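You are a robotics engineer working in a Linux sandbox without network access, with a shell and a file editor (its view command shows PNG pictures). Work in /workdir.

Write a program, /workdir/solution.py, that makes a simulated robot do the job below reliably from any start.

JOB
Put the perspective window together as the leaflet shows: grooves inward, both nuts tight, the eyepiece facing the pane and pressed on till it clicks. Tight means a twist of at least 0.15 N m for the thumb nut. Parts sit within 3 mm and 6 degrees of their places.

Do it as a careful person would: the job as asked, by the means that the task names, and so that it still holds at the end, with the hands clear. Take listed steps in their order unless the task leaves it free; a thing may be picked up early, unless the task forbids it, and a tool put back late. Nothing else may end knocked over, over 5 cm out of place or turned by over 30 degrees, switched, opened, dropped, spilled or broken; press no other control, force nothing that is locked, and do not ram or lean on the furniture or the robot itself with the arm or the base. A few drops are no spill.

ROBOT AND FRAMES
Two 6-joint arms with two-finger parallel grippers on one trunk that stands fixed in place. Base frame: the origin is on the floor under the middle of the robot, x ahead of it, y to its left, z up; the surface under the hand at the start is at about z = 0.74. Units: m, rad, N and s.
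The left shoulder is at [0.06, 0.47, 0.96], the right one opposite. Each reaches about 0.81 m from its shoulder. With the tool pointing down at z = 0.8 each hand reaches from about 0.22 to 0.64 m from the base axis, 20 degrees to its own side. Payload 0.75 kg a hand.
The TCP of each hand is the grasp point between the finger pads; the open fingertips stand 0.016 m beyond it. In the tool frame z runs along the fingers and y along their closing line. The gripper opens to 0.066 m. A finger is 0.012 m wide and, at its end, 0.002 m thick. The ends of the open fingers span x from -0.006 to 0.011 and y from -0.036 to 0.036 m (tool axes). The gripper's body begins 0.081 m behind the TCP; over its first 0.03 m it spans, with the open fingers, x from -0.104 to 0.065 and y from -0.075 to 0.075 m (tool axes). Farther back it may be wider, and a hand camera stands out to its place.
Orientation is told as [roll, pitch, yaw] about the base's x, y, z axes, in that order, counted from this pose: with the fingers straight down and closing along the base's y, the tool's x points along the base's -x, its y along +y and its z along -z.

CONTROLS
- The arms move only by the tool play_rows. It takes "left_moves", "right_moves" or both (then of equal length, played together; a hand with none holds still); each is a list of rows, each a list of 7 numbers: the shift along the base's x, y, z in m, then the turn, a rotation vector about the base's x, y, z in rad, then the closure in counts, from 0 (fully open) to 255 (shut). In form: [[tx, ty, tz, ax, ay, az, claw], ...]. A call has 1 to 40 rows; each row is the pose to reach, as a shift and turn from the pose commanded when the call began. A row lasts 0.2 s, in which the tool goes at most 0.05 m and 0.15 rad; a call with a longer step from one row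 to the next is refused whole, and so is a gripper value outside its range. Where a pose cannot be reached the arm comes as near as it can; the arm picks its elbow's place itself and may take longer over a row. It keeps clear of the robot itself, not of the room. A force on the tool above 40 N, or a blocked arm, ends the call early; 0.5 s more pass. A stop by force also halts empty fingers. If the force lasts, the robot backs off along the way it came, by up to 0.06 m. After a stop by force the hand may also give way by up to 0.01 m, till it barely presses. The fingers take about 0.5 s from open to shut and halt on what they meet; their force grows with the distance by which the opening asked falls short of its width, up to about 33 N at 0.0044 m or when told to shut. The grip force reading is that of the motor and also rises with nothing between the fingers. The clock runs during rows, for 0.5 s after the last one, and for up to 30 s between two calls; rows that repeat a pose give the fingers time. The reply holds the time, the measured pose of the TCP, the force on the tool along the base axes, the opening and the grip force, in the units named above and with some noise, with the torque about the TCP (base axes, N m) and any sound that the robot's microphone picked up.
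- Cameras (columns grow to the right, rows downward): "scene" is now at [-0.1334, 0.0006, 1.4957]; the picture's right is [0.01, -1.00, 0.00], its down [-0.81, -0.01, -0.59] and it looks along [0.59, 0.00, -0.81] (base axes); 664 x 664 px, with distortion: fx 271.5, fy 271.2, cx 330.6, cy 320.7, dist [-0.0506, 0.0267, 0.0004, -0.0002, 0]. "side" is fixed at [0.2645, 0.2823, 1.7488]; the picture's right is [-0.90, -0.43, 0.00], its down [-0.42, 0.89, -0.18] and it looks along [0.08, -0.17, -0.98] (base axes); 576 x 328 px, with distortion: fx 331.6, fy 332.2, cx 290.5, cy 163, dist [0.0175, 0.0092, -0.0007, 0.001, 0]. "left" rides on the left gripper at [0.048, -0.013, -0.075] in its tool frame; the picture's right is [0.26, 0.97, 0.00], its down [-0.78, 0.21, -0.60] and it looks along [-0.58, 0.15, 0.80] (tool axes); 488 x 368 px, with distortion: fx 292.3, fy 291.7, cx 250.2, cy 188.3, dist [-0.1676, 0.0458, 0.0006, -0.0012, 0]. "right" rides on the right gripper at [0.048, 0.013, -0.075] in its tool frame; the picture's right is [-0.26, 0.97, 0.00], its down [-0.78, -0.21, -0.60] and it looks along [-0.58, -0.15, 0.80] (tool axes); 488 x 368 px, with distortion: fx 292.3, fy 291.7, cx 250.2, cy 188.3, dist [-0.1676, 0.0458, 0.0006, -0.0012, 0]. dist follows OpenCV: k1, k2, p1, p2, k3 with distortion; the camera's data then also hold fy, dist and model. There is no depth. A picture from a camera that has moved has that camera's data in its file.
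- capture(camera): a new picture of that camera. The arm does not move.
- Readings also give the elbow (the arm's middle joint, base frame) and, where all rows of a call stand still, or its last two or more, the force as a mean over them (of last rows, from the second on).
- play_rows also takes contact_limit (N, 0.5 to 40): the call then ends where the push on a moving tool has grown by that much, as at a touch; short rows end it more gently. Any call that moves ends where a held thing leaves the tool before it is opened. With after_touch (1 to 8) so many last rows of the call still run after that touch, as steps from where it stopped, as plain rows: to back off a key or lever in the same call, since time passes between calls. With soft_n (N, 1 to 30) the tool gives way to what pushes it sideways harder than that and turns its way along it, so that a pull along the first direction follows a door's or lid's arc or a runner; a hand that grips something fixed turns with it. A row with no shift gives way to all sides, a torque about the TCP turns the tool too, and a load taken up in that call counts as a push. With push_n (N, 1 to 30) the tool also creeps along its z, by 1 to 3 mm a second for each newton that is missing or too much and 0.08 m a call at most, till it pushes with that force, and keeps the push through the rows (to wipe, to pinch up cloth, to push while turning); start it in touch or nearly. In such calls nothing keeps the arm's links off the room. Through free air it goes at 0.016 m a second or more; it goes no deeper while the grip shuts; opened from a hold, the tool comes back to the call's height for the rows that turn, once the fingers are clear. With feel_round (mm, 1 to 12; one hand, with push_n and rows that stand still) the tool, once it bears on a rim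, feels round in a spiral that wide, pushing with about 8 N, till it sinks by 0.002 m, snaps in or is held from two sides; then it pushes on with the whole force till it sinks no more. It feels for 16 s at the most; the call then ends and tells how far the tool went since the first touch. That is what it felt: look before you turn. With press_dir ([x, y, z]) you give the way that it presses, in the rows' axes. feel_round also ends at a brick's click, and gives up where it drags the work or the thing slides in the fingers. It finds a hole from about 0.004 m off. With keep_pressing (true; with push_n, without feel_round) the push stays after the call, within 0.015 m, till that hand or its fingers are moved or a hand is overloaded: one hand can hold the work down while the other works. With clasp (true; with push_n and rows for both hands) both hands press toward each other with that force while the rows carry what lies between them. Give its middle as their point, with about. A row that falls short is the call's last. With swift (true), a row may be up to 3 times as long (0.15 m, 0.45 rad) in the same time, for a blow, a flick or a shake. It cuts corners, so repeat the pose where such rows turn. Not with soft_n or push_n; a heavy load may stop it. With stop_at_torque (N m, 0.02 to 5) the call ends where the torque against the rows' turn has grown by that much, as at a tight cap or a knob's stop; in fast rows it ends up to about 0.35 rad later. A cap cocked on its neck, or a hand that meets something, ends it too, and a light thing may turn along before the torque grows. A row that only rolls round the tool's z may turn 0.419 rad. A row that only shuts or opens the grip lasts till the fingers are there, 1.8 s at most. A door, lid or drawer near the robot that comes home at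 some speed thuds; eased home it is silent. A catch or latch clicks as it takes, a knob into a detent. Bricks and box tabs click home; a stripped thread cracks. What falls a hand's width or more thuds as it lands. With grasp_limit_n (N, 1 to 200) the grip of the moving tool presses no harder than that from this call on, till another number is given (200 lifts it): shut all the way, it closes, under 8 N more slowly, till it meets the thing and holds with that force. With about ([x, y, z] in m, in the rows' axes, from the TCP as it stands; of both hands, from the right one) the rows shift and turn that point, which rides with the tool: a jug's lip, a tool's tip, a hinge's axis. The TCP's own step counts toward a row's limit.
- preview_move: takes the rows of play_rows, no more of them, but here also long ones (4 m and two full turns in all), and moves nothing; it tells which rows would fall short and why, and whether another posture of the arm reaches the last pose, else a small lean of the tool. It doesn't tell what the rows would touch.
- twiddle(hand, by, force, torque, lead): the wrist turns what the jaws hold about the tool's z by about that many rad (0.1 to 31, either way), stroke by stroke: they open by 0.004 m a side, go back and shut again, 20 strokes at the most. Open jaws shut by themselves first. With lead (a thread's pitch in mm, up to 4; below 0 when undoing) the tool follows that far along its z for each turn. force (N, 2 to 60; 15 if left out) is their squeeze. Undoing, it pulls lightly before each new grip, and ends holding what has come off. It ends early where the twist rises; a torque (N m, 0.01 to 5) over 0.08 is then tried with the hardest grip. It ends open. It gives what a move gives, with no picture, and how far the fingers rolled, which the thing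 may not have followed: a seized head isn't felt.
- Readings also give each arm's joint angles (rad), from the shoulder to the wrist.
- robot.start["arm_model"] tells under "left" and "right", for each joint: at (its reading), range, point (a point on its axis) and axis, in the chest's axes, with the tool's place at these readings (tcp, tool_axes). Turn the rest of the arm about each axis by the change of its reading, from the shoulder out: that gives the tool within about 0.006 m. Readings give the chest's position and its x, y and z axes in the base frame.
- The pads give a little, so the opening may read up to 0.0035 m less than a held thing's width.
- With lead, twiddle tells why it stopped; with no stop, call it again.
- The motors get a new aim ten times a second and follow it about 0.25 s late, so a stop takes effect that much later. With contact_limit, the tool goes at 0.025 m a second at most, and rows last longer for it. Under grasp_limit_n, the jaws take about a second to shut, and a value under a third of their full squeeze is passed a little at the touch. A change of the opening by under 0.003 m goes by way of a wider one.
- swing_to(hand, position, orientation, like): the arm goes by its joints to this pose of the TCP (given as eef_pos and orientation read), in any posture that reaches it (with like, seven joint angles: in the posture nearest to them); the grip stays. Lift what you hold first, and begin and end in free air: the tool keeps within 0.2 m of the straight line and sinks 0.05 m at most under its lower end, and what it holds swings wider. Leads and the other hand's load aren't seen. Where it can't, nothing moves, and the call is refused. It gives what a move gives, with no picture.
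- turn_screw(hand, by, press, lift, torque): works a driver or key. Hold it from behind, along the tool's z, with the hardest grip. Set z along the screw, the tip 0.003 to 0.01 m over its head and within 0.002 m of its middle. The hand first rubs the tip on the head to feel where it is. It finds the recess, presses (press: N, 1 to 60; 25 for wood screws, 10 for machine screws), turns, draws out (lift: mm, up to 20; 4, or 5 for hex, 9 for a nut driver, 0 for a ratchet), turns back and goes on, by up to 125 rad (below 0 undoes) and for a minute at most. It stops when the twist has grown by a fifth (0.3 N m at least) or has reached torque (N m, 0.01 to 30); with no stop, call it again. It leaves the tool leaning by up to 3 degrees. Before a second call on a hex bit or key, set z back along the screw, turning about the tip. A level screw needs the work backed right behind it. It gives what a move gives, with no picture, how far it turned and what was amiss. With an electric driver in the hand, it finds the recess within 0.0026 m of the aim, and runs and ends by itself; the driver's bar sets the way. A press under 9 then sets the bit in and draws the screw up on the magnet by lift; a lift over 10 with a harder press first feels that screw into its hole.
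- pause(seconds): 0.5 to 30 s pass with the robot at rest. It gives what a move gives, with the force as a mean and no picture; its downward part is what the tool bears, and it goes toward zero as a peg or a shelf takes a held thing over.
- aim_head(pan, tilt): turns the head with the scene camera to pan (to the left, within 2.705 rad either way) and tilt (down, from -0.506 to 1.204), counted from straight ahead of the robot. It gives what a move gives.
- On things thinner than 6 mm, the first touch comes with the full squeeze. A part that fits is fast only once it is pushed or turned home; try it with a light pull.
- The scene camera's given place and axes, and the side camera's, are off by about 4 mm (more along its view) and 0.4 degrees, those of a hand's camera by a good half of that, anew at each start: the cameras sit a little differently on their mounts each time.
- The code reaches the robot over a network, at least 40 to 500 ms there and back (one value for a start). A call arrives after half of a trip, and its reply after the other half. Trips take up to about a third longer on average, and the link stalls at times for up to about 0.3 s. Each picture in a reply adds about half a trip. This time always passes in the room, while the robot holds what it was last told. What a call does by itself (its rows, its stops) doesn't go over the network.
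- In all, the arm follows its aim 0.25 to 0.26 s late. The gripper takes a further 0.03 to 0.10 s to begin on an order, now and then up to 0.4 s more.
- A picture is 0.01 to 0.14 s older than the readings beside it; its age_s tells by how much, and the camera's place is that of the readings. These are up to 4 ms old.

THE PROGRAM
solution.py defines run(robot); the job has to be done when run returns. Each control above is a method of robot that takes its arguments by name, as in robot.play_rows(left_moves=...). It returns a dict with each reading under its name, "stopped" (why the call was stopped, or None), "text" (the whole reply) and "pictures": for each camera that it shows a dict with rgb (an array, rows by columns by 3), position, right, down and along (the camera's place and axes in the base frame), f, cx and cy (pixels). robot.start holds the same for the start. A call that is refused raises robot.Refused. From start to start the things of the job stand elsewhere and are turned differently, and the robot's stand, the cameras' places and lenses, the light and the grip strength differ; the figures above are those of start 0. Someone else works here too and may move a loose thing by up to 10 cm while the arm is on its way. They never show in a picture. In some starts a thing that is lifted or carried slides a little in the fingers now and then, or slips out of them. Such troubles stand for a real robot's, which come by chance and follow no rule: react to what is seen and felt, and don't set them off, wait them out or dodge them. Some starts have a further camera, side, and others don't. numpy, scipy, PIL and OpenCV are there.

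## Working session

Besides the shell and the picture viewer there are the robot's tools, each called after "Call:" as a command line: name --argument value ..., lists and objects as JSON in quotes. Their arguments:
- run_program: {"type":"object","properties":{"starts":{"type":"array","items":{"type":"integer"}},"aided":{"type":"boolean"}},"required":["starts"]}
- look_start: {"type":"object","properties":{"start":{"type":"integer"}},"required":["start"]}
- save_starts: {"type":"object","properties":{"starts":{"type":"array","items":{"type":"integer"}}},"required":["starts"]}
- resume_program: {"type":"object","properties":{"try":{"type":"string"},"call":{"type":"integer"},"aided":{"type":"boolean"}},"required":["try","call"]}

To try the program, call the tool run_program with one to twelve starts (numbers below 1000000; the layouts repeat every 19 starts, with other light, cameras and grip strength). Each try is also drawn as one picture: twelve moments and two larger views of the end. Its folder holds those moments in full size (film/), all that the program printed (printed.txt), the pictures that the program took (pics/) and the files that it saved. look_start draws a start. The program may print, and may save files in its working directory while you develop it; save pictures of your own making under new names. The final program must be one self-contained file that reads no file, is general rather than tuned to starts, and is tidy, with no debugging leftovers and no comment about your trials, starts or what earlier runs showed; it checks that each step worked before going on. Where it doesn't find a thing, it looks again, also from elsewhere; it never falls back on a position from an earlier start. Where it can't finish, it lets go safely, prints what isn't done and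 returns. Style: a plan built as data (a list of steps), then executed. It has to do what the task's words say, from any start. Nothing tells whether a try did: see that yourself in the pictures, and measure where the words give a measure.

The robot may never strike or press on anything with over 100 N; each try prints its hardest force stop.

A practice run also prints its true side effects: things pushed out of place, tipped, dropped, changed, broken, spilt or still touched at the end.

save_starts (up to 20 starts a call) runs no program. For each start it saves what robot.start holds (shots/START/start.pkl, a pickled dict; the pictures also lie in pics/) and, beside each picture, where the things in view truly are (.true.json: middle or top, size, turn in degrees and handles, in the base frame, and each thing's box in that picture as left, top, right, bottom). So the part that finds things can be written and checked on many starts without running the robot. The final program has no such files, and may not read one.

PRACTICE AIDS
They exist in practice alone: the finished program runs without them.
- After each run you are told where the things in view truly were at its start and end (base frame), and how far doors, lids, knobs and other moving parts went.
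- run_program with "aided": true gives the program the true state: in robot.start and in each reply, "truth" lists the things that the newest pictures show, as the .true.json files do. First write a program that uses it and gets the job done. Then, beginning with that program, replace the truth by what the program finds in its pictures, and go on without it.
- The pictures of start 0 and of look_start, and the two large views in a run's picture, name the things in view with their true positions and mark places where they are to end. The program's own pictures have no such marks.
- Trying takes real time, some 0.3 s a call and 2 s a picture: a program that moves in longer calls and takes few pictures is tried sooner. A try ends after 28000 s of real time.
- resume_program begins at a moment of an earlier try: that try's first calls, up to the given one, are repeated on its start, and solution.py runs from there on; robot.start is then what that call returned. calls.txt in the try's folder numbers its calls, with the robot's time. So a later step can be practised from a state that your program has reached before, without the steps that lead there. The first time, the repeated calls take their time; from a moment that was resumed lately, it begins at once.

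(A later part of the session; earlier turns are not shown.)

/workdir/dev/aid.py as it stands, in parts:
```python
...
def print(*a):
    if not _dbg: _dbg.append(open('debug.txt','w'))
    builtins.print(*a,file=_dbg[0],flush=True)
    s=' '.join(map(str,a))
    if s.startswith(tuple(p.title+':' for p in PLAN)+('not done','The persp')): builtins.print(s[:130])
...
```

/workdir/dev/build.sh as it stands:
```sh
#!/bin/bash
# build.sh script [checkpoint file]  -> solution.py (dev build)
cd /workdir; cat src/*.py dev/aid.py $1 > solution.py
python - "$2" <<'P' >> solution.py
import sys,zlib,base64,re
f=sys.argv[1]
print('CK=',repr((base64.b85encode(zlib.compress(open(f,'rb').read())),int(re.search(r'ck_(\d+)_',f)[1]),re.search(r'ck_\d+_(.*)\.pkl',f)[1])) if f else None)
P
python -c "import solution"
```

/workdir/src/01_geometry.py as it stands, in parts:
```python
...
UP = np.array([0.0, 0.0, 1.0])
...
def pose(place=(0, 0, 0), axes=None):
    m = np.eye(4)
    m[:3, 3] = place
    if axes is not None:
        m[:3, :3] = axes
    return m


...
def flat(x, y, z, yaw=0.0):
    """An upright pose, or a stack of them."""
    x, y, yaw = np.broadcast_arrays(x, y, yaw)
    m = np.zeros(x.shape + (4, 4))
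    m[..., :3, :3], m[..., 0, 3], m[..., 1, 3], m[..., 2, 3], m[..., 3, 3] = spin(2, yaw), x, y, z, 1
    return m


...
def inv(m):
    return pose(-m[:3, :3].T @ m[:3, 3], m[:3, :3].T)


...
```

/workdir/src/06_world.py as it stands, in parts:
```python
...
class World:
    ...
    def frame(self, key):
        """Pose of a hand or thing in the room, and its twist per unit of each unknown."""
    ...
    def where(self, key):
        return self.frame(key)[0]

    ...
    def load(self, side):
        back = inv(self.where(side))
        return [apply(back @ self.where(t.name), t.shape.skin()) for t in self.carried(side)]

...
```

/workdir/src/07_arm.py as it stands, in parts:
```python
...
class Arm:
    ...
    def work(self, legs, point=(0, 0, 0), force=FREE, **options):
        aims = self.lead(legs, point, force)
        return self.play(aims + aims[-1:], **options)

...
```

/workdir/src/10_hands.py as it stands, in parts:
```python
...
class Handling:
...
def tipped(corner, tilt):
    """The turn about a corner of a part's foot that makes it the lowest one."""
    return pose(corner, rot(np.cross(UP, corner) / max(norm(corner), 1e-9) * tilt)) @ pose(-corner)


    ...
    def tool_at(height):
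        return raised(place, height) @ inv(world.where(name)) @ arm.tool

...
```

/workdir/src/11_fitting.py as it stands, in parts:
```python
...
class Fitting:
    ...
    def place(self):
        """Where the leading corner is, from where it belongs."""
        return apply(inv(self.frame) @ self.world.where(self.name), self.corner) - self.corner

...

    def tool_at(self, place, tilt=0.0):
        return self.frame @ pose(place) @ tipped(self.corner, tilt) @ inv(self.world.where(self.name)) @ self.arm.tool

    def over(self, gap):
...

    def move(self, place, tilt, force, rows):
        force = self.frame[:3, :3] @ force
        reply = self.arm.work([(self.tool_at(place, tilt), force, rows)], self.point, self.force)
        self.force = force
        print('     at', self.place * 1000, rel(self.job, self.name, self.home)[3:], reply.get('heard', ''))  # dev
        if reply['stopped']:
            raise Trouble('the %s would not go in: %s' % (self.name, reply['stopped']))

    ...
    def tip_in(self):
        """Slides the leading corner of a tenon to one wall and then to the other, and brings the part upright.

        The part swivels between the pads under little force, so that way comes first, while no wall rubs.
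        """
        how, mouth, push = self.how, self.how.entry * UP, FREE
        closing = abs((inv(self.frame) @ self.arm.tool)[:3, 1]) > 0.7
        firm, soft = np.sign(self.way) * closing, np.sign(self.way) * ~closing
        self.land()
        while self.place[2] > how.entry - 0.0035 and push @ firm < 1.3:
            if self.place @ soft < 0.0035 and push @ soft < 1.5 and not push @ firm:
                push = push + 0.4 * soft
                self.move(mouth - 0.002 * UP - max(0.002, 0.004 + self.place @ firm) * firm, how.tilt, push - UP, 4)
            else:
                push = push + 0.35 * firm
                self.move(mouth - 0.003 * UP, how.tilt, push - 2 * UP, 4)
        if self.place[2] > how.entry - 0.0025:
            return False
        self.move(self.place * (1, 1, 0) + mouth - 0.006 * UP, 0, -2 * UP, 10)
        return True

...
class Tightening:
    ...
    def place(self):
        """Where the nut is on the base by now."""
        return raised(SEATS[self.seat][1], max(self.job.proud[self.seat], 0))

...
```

```bash
cd /workdir && python - <<'E'
from dev.ed import *
sub('11',"""    def tool_at(self, place, tilt=0.0):
        return self.frame @ pose(place) @ tipped(self.corner, tilt) @ inv(self.world.where(self.name)) @ self.arm.tool
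""","""    def tool_at(self, place, tilt=0.0, twist=0.0):
        part = self.frame @ flat(*place + self.corner, twist) @ pose(-self.corner) @ tipped(self.corner, tilt)
        return part @ inv(self.world.where(self.name)) @ self.arm.tool
""")
sub('11',"""    def move(self, place, tilt, force, rows):
        force = self.frame[:3, :3] @ force
        reply = self.arm.work([(self.tool_at(place, tilt), force, rows)], self.point, self.force)
""","""    def move(self, place, tilt, force, rows, twist=0.0):
        force = self.frame[:3, :3] @ force
        reply = self.arm.work([(self.tool_at(place, tilt, twist), force, rows)], self.point, self.force)
""")
sub('11',"""        while self.place[2] > how.entry - 0.0035 and push @ firm < 1.3:
            if self.place @ soft < 0.0035 and push @ soft < 1.5 and not push @ firm:
                push = push + 0.4 * soft
                self.move(mouth - 0.002 * UP - max(0.002, 0.004 + self.place @ firm) * firm, how.tilt, push - UP, 4)
            else:
                push = push + 0.35 * firm
                self.move(mouth - 0.003 * UP, how.tilt, push - 2 * UP, 4)
""","""        while self.place[2] > how.entry - 0.0035 and self.place @ soft < 0.0035 and push @ soft < 1.5:
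            push = push + 0.4 * soft
            self.move(mouth - 0.002 * UP - max(0.002, 0.004 + self.place @ firm) * firm, how.tilt, push - UP, 4)
        for twist in (0, 0, 0, 0.03, -0.03, 0.02, -0.02):
            if self.place[2] < how.entry - 0.0035 or self.place @ firm > 0.006:
                break
            if push @ firm < 1.3 or self.place @ firm < 0.002:
                push = push + 0.35 * firm
            self.move(mouth - 0.003 * UP, how.tilt, push - 2 * UP, 4, twist)
""")
E
cat src/01_geometry.py | sed -n 1,130p; ls runs/042_start152/ck_*; cat dev/aid.py
```

```text
"""Puts the perspective window together.

Every picture is matched against edge models of the parts. One Kalman filter holds the
poses of the parts together with each arm's joint offsets and camera mount, so the hands
are steered by where they truly are and not by where they are read.
"""
import functools
import itertools
from collections import Counter
from dataclasses import dataclass

import cv2
import numpy as np
from scipy.spatial import ConvexHull
from scipy.spatial.distance import cdist
from scipy.spatial.transform import Rotation

TABLE = 0.74
SIDES = ('left', 'right')
MATE = {'left': 'right', 'right': 'left'}
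UP = np.array([0.0, 0.0, 1.0])
FINGERS_DOWN = np.diag([-1.0, 1.0, -1.0])


class Trouble(Exception):
    """A step did not work out."""


# ---------------------------------------------------------------- poses

def rot(vector):
    return cv2.Rodrigues(np.array(vector, float))[0]


def rotvec(matrix):
    return Rotation.from_matrix(matrix[:3, :3]).as_rotvec()


def pose(place=(0, 0, 0), axes=None):
    m = np.eye(4)
    m[:3, 3] = place
    if axes is not None:
        m[:3, :3] = axes
    return m


def spin(axis, angle):
    i, j = (axis + 1) % 3, (axis + 2) % 3
    m = np.zeros(np.shape(angle) + (3, 3))
    m[..., axis, axis] = 1
    m[..., i, i] = m[..., j, j] = np.cos(angle)
    m[..., j, i] = np.sin(angle)
    m[..., i, j] = -np.sin(angle)
    return m


def flat(x, y, z, yaw=0.0):
    """An upright pose, or a stack of them."""
    x, y, yaw = np.broadcast_arrays(x, y, yaw)
    m = np.zeros(x.shape + (4, 4))
    m[..., :3, :3], m[..., 0, 3], m[..., 1, 3], m[..., 2, 3], m[..., 3, 3] = spin(2, yaw), x, y, z, 1
    return m


def turned(count, period=2 * np.pi):
    return flat(0, 0, 0, np.arange(count) * period / count)


def inv(m):
    return pose(-m[:3, :3].T @ m[:3, 3], m[:3, :3].T)


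def apply(m, points):
    return np.asarray(points) @ m[:3, :3].T + m[:3, 3]


def apply_each(poses, points):
    return points @ poses[..., :3, :3].swapaxes(-1, -2) + poses[..., None, :3, 3]


def nudge(six):
    return pose(six[:3], rot(six[3:]))


def between(a, b):
    """Shift and turn that lead from pose a to pose b, in the axes of a."""
    m = inv(a) @ b
    return np.r_[m[:3, 3], rotvec(m)]


def blend(a, b, share):
    return a @ nudge(between(a, b) * share)


def raised(m, height):
    return pose((0, 0, height)) @ m


def adjoint(m):
    axes, out = m[:3, :3], np.zeros((6, 6))
    out[:3, :3] = out[3:, 3:] = axes
    out[:3, 3:] = np.cross(m[:3, 3], axes.T).T
    return out


def yaw_of(m):
    return np.arctan2(m[..., 1, 0], m[..., 0, 0])


def bearing(way):
    return np.arctan2(way[..., 1], way[..., 0])


def wrap(angle, period=2 * np.pi):
    return (angle + period / 2) % period - period / 2


def norm(v):
    return np.linalg.norm(v, axis=-1)


def grid(*ranges):
    return np.stack(np.meshgrid(*(np.arange(*r) for r in ranges)), -1).reshape(-1, len(ranges))


def tool_axes(yaw, lean=0.0):
    """Fingers down, leaning by `lean` toward the direction `yaw` and closing across it."""
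    return spin(2, yaw) @ spin(1, -lean) @ FINGERS_DOWN


runs/042_start152/ck_141_3.pkl
runs/042_start152/ck_16_1.pkl
runs/042_start152/ck_247_3.pkl
runs/042_start152/ck_288_4.pkl
runs/042_start152/ck_2_0.pkl
runs/042_start152/ck_331_5.pkl
runs/042_start152/ck_377_6.pkl
runs/042_start152/ck_402_7.pkl
runs/042_start152/ck_482_8.pkl
runs/042_start152/ck_509_9.pkl
runs/042_start152/ck_580_9.pkl
runs/042_start152/ck_621_10.pkl
runs/042_start152/ck_687_11.pkl
runs/042_start152/ck_720_12.pkl
runs/042_start152/ck_83_2.pkl
import pickle,builtins
_dbg=[]
def print(*a):
    if not _dbg: _dbg.append(open('debug.txt','w'))
    builtins.print(*a,file=_dbg[0],flush=True)
    s=' '.join(map(str,a))
    if s.startswith(tuple(p.title+':' for p in PLAN)+('not done','The persp')): builtins.print(s[:130])
np.set_printoptions(precision=1,suppress=True,linewidth=200)
TN={'window base':'base','grooved upright':'upright','grid pane':'pane','top rail':'rail','sight post':'post','thumb nut':'nut'}
def truths(lst):
    out={}; cnt={}
    for t in sorted(lst,key=lambda t:t['centre'][1]):
        k=TN.get(t['name'],t['name'])
        if k in('upright','nut'): cnt[k]=cnt.get(k,0)+1; k=f'{k} {cnt[k]}'
        out[k]=flat(*t['centre'][:2],t['foot_top_z'][0],np.radians(t['yaw']))
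    return out
def lookpose(job,side,target,dist,axes,v=-0.15):
    m=job.world.mounts[side]; d=axes@m[:3,:3]@np.array([0,v,1.]); d/=norm(d)
    return pose(np.array(target)-d*dist-axes@m[:3,3],axes)
import copy
LOG=[]
_take=Job.take_in; _match=World.match; _call=Job.call
def take_in(self,camera,picture):
    v=_take(self,camera,picture)
    p=dict(picture); p['rgb']=cv2.imencode('.png',np.asarray(p['rgb']))[1]
    LOG.append(dict(cam=camera,pic=p,before=state(self.world),res={},t=self.reply['t'])); return v
def state(w): return dict(x=w.x.copy(),cov=w.cov.copy(),rd=dict(w.readings),wd=dict(w.widths),mounts=dict(w.mounts),th={n:(t.parent,t.anchor.copy(),t.found) for n,t in w.things.items()})
def match(self,view,name,*a):
    f=_match(self,view,name,*a)
    if f and LOG and (name not in LOG[-1]["res"] or f["fit"]>LOG[-1]["res"][name]["fit"]): LOG[-1]["res"][name]=f
    return f
CALLS=[]
def call(self,control,**kw):
    r=_call(self,control,**kw)
    CALLS.append(dict(c=control,kw=kw,aim={s:np.copy(a.aim) for s,a in self.arms.items()},rd=dict(self.world.readings),r={k:v for k,v in r.items() if k not in('pictures','truth')}))
    if r['stopped'] or any(k in kw for k in('feel_round','push_n')) or control=='twiddle':
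        print(f"   [{r['t']}] {control}",{k:v for k,v in kw.items() if 'moves' not in k and k!='press_dir'},'stopped:',r['stopped'],'|',' ; '.join(l for l in r['text'].split('\n') if not l.startswith(('left_','right_','chest','head','t:','left joints','right joints','stopped'))))
    return r
def picture(self,camera):
    r=self.robot.capture(camera=camera); v=self.take_in(camera,r['pictures'][camera]); LOG[-1]['truth']=r.get('truth'); return v
Job.picture=picture
Job.take_in=take_in; World.match=match; Job.call=call
def savelog(): pickle.dump(LOG,open('log.pkl','wb')); pickle.dump(CALLS,open('calls.pkl','wb'))
def show(seen): return ' '.join(f"{n}:{f['fit']:.2f}/{f['surprise']:.0f}" for n,f in seen.items())
def aided_init(job):
    tr=truths(job.robot.start['truth'])
    for n in job.world.things:
        if n in tr: job.world.put(n,None,tr[n],(.001,.001,.0001,.001,.001,.01))
    for n,t in job.world.things.items():
        if t.kind in RESTS and n in tr and RESTS[t.kind] in tr: job.world.put(n,RESTS[t.kind],inv(tr[RESTS[t.kind]])@tr[n],(.001,.001,.0002,.005,.005,.01))
    return tr
def rel(job,name,seat): return between(job.world.where('base')@seat,job.world.where(name))*1000
def truerel(job,name,seat):
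    t=truths(job.robot.capture(camera='scene')['truth']); k=name.rstrip(' 12')
    return min((between(t['base']@seat,m)*1000 for n,m in t.items() if n.startswith(k)),key=lambda d:norm(d[:3]))
def brief(seen,*names): return ' '.join(f"{n}:{seen[n]['fit']:.2f}/{seen[n]['surprise']:.0f}" if n in seen else n+':-' for n in names)

class Counted:
    def __init__(self,robot,n=0): self.r=robot; self.n=n; self.start=robot.start; self.Refused=robot.Refused
    def __getattr__(self,k):
        def f(**kw):
            self.n+=1; return getattr(self.r,k)(**kw)
        return f
def checkpoint(job,tag):
    r=job.robot; job.robot=None; views=job.views; reply=job.reply; job.reply={k:v for k,v in reply.items() if k not in('pictures','truth')}
    d=dict(job.__dict__); d.pop('views'); d.pop('world'); d['arms']={s:{k:v for k,v in a.__dict__.items() if k not in('job','world')} for s,a in job.arms.items()}
    d['w']={k:v for k,v in job.world.__dict__.items() if k!='things'}; d['things']={n:{k:v for k,v in t.__dict__.items() if k!='shape'} for n,t in job.world.things.items()}
    d['lens']={s:dict(f=v.focal[0],fy=v.focal[1],cx=v.centre[0],cy=v.centre[1],dist=v.dist,size=tuple(v.size)) for s,v in views.items()}
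    pickle.dump(d,open(f'ck_{r.n}_{tag.replace(" ","")}.pkl','wb')); job.robot=r; job.reply=reply; print('== checkpoint',tag,'call',r.n,'t',reply['t'])
def restore(robot,blob,n):
    import base64,zlib
    d=pickle.loads(zlib.decompress(base64.b85decode(blob))); job=Job.__new__(Job); job.world=w=World(THINGS); w.__dict__.update(d.pop('w'))
    for k,t in d.pop('things').items(): w.things[k].__dict__.update({a:b for a,b in t.items() if a!='core'})
    arms=d.pop('arms'); lens=d.pop('lens'); job.__dict__.update(d); job.robot=Counted(robot,n); job.arms={s:Arm(job,s) for s in SIDES}
    for s in SIDES: job.arms[s].adrift=False; job.arms[s].__dict__.update(arms[s])
    job.clicks=0; job.__dict__.setdefault("proud",{s:0.006 for s in SEATS}); job.reply=robot.start; job.chance=np.random.default_rng(0)
    job.views={s:View(s,dict(l,rgb=np.zeros((l['size'][1],l['size'][0],3),np.uint8),position=(0,0,0),right=(1,0,0),down=(0,1,0),along=(0,0,1))) for s,l in lens.items()}
    return job
```

```bash
cd /workdir && for s in 122 136 142 147 152 154 159 162 164 165 168 169; do echo "# $s: $(grep -E '^\*\* (start|tighten)' runs/042_start$s/debug.txt | sed -E 's/.*(True|False) base.* nut \[(.*)\] (-?[0-9]+) real.*/\1 [\2] \3/' | tr '\n' ';')"; done; sed -i 's/^STOP=99/STOP=3/' dev/full.py && dev/build.sh dev/full.py runs/042_start152/ck_141_3.pkl; sed -i 's/^STOP=3/STOP=99/' dev/full.py
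```

```text
# 122: True [-0.6 -1.6  6. ] 36;True [-0.3 -0.2  0. ] 12;True [-0.5  0.1  6. ] -172;True [-1.1  1.   0. ] 165;
# 136: True [0.5 0.1 6. ] -127;True [0.5 0.1 0. ] -155;True [ 0.5 -0.4  6. ] 168;True [-0.3 -0.   0. ] 143;
# 142: True [-0.3  0.7  6. ] 144;True [1.1 0.4 0. ] 121;True [-0.5  0.1  6. ] 15;True [-0.5  0.1  0. ] -7;
# 147: True [0.4 0.1 6. ] 146;False [ 0.2 -0.5  0. ] 123;True [ 0.2 -0.5  0. ] 122;True [-0.  0.  6.] -150;True [-0.  0.  0.] -174;
# 152: True [-0.6 -0.1  6. ] 50;True [ 0.4 -0.   0. ] 29;True [ 0.6 -0.8  6. ] 85;False [ 0.6 -0.8  0. ] 62;True [ 0.6 -0.8  0. ] 58;
# 154: True [ 0. -1.  6.] -47;True [ 0. -1.  0.] -73;True [0. 0. 6.] 39;True [0. 0. 0.] 18;
# 159: True [0.1 0.7 6. ] -145;True [0. 0. 0.] -167;True [-0.2  0.9  6. ] -111;True [0.  0.3 0. ] -133;
# 162: ** start the first nut False base [432. -36.] 51 est [ 1.7 -2.5 -6.4] rail [0.8 0.3 0. ] 0 real 1085 cpu 154;True [0.9 0.7 6. ] -108;True [0.9 0.7 0. ] -133;True [ 1.3 -1.   6. ] -1;True [-0.7 -0.1  0. ] -26;
# 164: True [-0.5  0.3  6. ] -28;True [-0.3 -1.   0. ] -49;True [1.1 0.2 6. ] -178;True [ 0.2 -0.9  0. ] 163;
# 165: True [-0.8 -0.4  6. ] 12;True [ 0.2 -0.4  0. ] -8;True [ 1. -1.  6.] 0;True [ 1. -1.  0.] -22;
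# 168: True [-0.   0.3  6. ] 35;True [-0.   0.3  0. ] 15;True [-0.6  1.4  6. ] 82;True [-0.1 -0.5  0. ] 65;
# 169: True [-0.7  0.2  6. ] -48;True [0.3 0.3 0. ] -68;True [-0.6 -0.2  6. ] 147;True [-0.6 -0.2  0. ] 128;
```

Call:
resume_program --try "042_start152" --call 141 --aided true

```text
start 152: the program ran to its end; ended at 442 s after 37 calls; force stops 0; side effects: none; picture: runs/043_start152/film.png
truly, at the start (base frame, m): window base middle [0.512, 0.025, 0.751], turned 81.0 degrees; grooved upright middle [0.352, 0.388, 0.825], turned -166.0 degrees; grooved upright middle [0.365, 0.334, 0.825], turned -166.0 degrees; grid pane middle [0.422, -0.218, 0.805], turned -86.0 degrees; top rail middle [0.308, -0.163, 0.759], turned -106.0 degrees; sight post middle [0.377, 0.026, 0.769], turned 35.0 degrees; thumb nut middle [0.3, 0.059, 0.747], turned -164.0 degrees; thumb nut middle [0.539, 0.322, 0.747], turned -161.0 degrees; eyepiece middle [0.508, -0.125, 0.76], turned 60.0 degrees; upright holder middle [0.365, 0.334, 0.751], turned -76.0 degrees; rail rest middle [0.308, -0.163, 0.747], turned -106.0 degrees; pane holder middle [0.422, -0.218, 0.753], turned -86.0 degrees; leaflet middle [0.786, 0.085, 0.873], turned -94.0 degrees
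truly, at the end (base frame, m): window base middle [0.377, 0.082, 0.751], turned 92.0 degrees; grooved upright middle [0.332, 0.005, 0.825], turned 92.0 degrees; grooved upright middle [0.326, 0.157, 0.825], turned -88.0 degrees; grid pane middle [0.422, -0.218, 0.805], turned -86.0 degrees; top rail middle [0.308, -0.163, 0.759], turned -106.0 degrees; sight post middle [0.593, 0.478, 0.769], turned 90.0 degrees; thumb nut middle [0.494, 0.428, 0.747], turned -120.0 degrees; thumb nut middle [0.539, 0.322, 0.747], turned -161.0 degrees; eyepiece middle [0.552, -0.194, 0.76], turned 91.0 degrees; upright holder middle [0.363, 0.335, 0.751], turned -76.0 degrees; rail rest middle [0.308, -0.163, 0.747], turned -106.0 degrees; pane holder middle [0.422, -0.218, 0.753], turned -86.0 degrees
not done 4 t 440.7
```

```bash
cd /workdir && cut -c1-130 runs/043_start152/debug.txt; cat dev/strokes.py; for s in 168 169 164; do echo "# $s"; grep -E 'stroke' runs/042_start$s/debug.txt | cut -c1-120 | awk '{a[NR]=$0} /True/{print}' ; done
```

```text
== checkpoint 3 call 141 t 357.1
carry upright 1 left 0.04 [ 0.  0. -1.]
upright 1:0.80/0 base:0.83/1 [ 1.5 -2.8 18.5] [-112.1 -109.1    1.8] [0.2 0.2 0.2 2.2 1.4 3.7]
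upright 1:0.79/0 base:0.84/0 [ 2.5 -2.9 18.6] [-112.2 -111.6   -2. ] [0.2 0.2 0.2 2.1 1.3 3.5]
     at [ 2.4 -2.3 13.1] [-113.7 -108.8   -2.9] 
     at [ 2.2 -1.1 12.6] [-115.  -113.3   -4.4] 
     at [ 0.8  3.3 11.9] [-104.3 -109.9    5.4] 
     at [ 0.   4.7 10.4] [-103.2 -105.4  -12. ] 
     at [-0.7  5.4  4.8] [-0.2  4.2  3.2] 
upright 1:0.78/0 base:0.80/1 [-0.2 -0.8  4.9] [-61.9   0.5   2.2] [0.2 0.2 0.2 2.3 1.5 4.2]
   ends [-0.2 -0.8  5.3 -0.2 -0.8  5.3]
     at [-0.4 -0.6  0.3] [-1.3 -3.7  5.4] 
     at [-0.4 -0.9  0.3] [-1.3 -3.8  8.4] 
     at [-0.2 -1.   0.3] [-1.2 -1.5 -1.5] 
   sits upright 1:0.77/0 base:0.81/0 [-0.3 -0.1  0.5  2.6 -0.  -7.1] [ 0.3  0.5  0.4  9.2  5.6 11.1]
** stand the second upright in the base True base [377.  82.] 92 est [ -2.9  -1.3 -14. ] second upright [-0.7 -0.4  0. ] 0 real 92
not done 4 t 440.7
import pickle,sys,numpy as np
for run in sys.argv[1:]:
    c=pickle.load(open(f'runs/{run}/calls.pkl','rb')); print('==',run)
    for i,e in enumerate(c):
        if 'stop_at_torque' in e['kw']:
            s='left' if 'left_moves' in e['kw'] else 'right'
            f=lambda j:f"{c[j]['r'][s+'_eef_pos'][2]*1000:.1f}/{c[j]['r'][s+'_width']*1000:.1f}"
            g=c[i-2]['r'][s+'_gripper_force']
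            print(i,s[0],e['kw']['stop_at_torque'],'before',f(i-3),'grip',f(i-2),g,'press',f(i-1),c[i-1]['r'][s+'_force'][2],'end',f(i),e['r'][s+'_gripper_force'],f"j6 {e['rd'][s][5]:.2f}",'STOP' if e['r']['stopped'] else '','after',f(i+1),f(i+2))
# 168
     stroke 0.15 0.44 [1.8 0.8 1.3] 2.68 0.0228 -0.12 -0.1 True 
     stroke 0.18 0.01 [ 0.8 -0.7 -1. ] 0.2 0.0228 -0.06 0.5 True 
     stroke 0.15 0.44 [-1.7 -1.2 -1.7] 2.86 0.0228 -0.24 -0.6 True 
     stroke 0.18 -0.02 [-0.6  0.5 -1.4] 0.31 0.0228 -0.2 -0.5 True 
# 169
     stroke 0.15 0.44 [ 0.2  0.5 -2.2] 3.21 0.0228 -0.13 0.4 True 
     stroke 0.18 -0.07 [ 1.   0.1 -0.7] 0.09 0.0228 -0.1 -1.5 True 
     stroke 0.15 0.44 [ 1.1 -0.1 -2.7] 2.67 0.0228 -0.25 0.3 True 
     stroke 0.18 0.02 [ 1.8  0.  -1.5] 0.32 0.0232 -0.14 0.1 True 
# 164
     stroke 0.15 0.44 [-0.5 -0.9 -0.3] 2.87 0.0228 -0.13 -0.2 True 
     stroke 0.18 -0.02 [ 0.2  0.8 -1. ] 0.06 0.0238 -0.1 -1.7 True 
     stroke 0.15 0.44 [ 0.7  1.4 -0. ] 2.85 0.0228 -0.32 -1.1 True 
     stroke 0.18 -0.02 [-0.2 -0.4 -2.6] 0.31 0.0228 -0.31 -2.2 True 
```

```bash
cd /workdir && for s in 122 136 142 147 152 154 159 162 164 165 168 169; do echo "# $s grip $(python - <<E
import pickle
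c=pickle.load(open('runs/042_start$s/calls.pkl','rb'))
print([ (e['r']['left_gripper_force'] if 'left_moves' in e['kw'] else e['r']['right_gripper_force']) for e in c if e['kw'].get('stop_at_torque')==0.18])
E
) : $(grep -E 'stroke 0.18' runs/042_start$s/debug.txt | sed -E 's/.*\] //' | tr '\n' ';')  base $(grep -E '^\*\* (start|tighten)' runs/042_start$s/debug.txt | sed -E 's/.*base \[[^]]*\] (-?[0-9]+) est.*/\1/' | tr '\n' ' ')"; done; grep -B3 -A3 "was stopped at" runs/042_start147/debug.txt | cut -c1-250
```

```text
# 122 grip [25.8, 26.3] : 0.05 0.0232 -0.13 -2.0 True ;0.13 0.023 -0.19 -0.2 True ;  base 146 146 146 146 
# 136 grip [26.4, 27.3, 26.7] : 0.89 0.0224 0.25 4.9 False ;0.38 0.023 -0.11 1.1 True ;0.31 0.023 -0.16 -2.3 True ;  base 84 84 84 83 
# 142 grip [22.3, 21.9] : 0.11 0.0232 0.02 0.0 True ;0.25 0.0232 -0.17 -0.2 True ;  base 57 57 56 56 
# 147 grip [19.6, 27.4, 27.0, 26.2] : 0.45 0.0 -0.12 -1.7 True ;0.17 0.0232 -0.02 -2.4 True ;0.15 0.023 -0.09 -1.3 True ;0.17 0.023 -0.04 0.5 True ;  base 44 43 43 43 43 
# 152 grip [33.4, 28.1, 32.8] : 0.13 0.0228 -0.02 0.2 True ;0.42 0.0222 -0.12 0.4 True ;0.42 0.0219 -0.37 0.9 True ;  base 87 87 87 87 87 
# 154 grip [32.4, 29.4] : 0.05 0.023 -0.12 -3.2 True ;0.45 0.023 -0.22 0.4 True ;  base 90 90 90 90 
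# 159 grip [30.6, 33.6] : 0.51 0.0229 0.02 0.7 True ;0.17 0.0229 -0.21 -0.9 True ;  base 48 47 47 48 
# 162 grip [27.0, 27.2] : 0.56 0.023 0.03 -0.8 True ;0.59 0.022 -0.34 -0.5 True ;  base 51 51 51 51 51 
# 164 grip [33.1, 33.2] : 0.06 0.0238 -0.1 -1.7 True ;0.31 0.0228 -0.31 -2.2 True ;  base 85 84 85 85 
# 165 grip [28.2, 28.1] : 0.33 0.023 -0.05 -1.3 True ;0.3 0.023 -0.15 -0.4 True ;  base -91 -91 -90 -90 
# 168 grip [32.7, 29.7] : 0.2 0.0228 -0.06 0.5 True ;0.31 0.0228 -0.2 -0.5 True ;  base -104 -104 -104 -104 
# 169 grip [31.2, 29.4] : 0.09 0.0228 -0.1 -1.5 True ;0.32 0.0232 -0.14 0.1 True ;  base -92 -92 -92 -92 
     stroke 0.15 0.44 [-0.1  0.  -1.9] 3.13 0.023 -0.1 0.1 True 
   [788.5] play_rows {'stop_at_torque': 0.18} stopped: stopped in row 11 (right hand): the held thing left the tool; the commanded pose is now the measured one | 
     stroke 0.18 -0.06 [ 3.5 -1.3 -3.2] 0.45 0.0 -0.12 -1.7 True 
tighten the first nut: the hand was stopped at the nut 1
** tighten the first nut False base [381. -51.] 43 est [-4.3  0.8 -3.2] first nut [ 0.2 -0.5  0. ] 123 real 1302 cpu 145
== checkpoint 7 call 315 t 793.0
   [844.2] play_rows {'stop_at_torque': 0.18} stopped: stopped in row 5 (right hand): the torque grew by the amount asked; the commanded pose is now the measured one | 
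```

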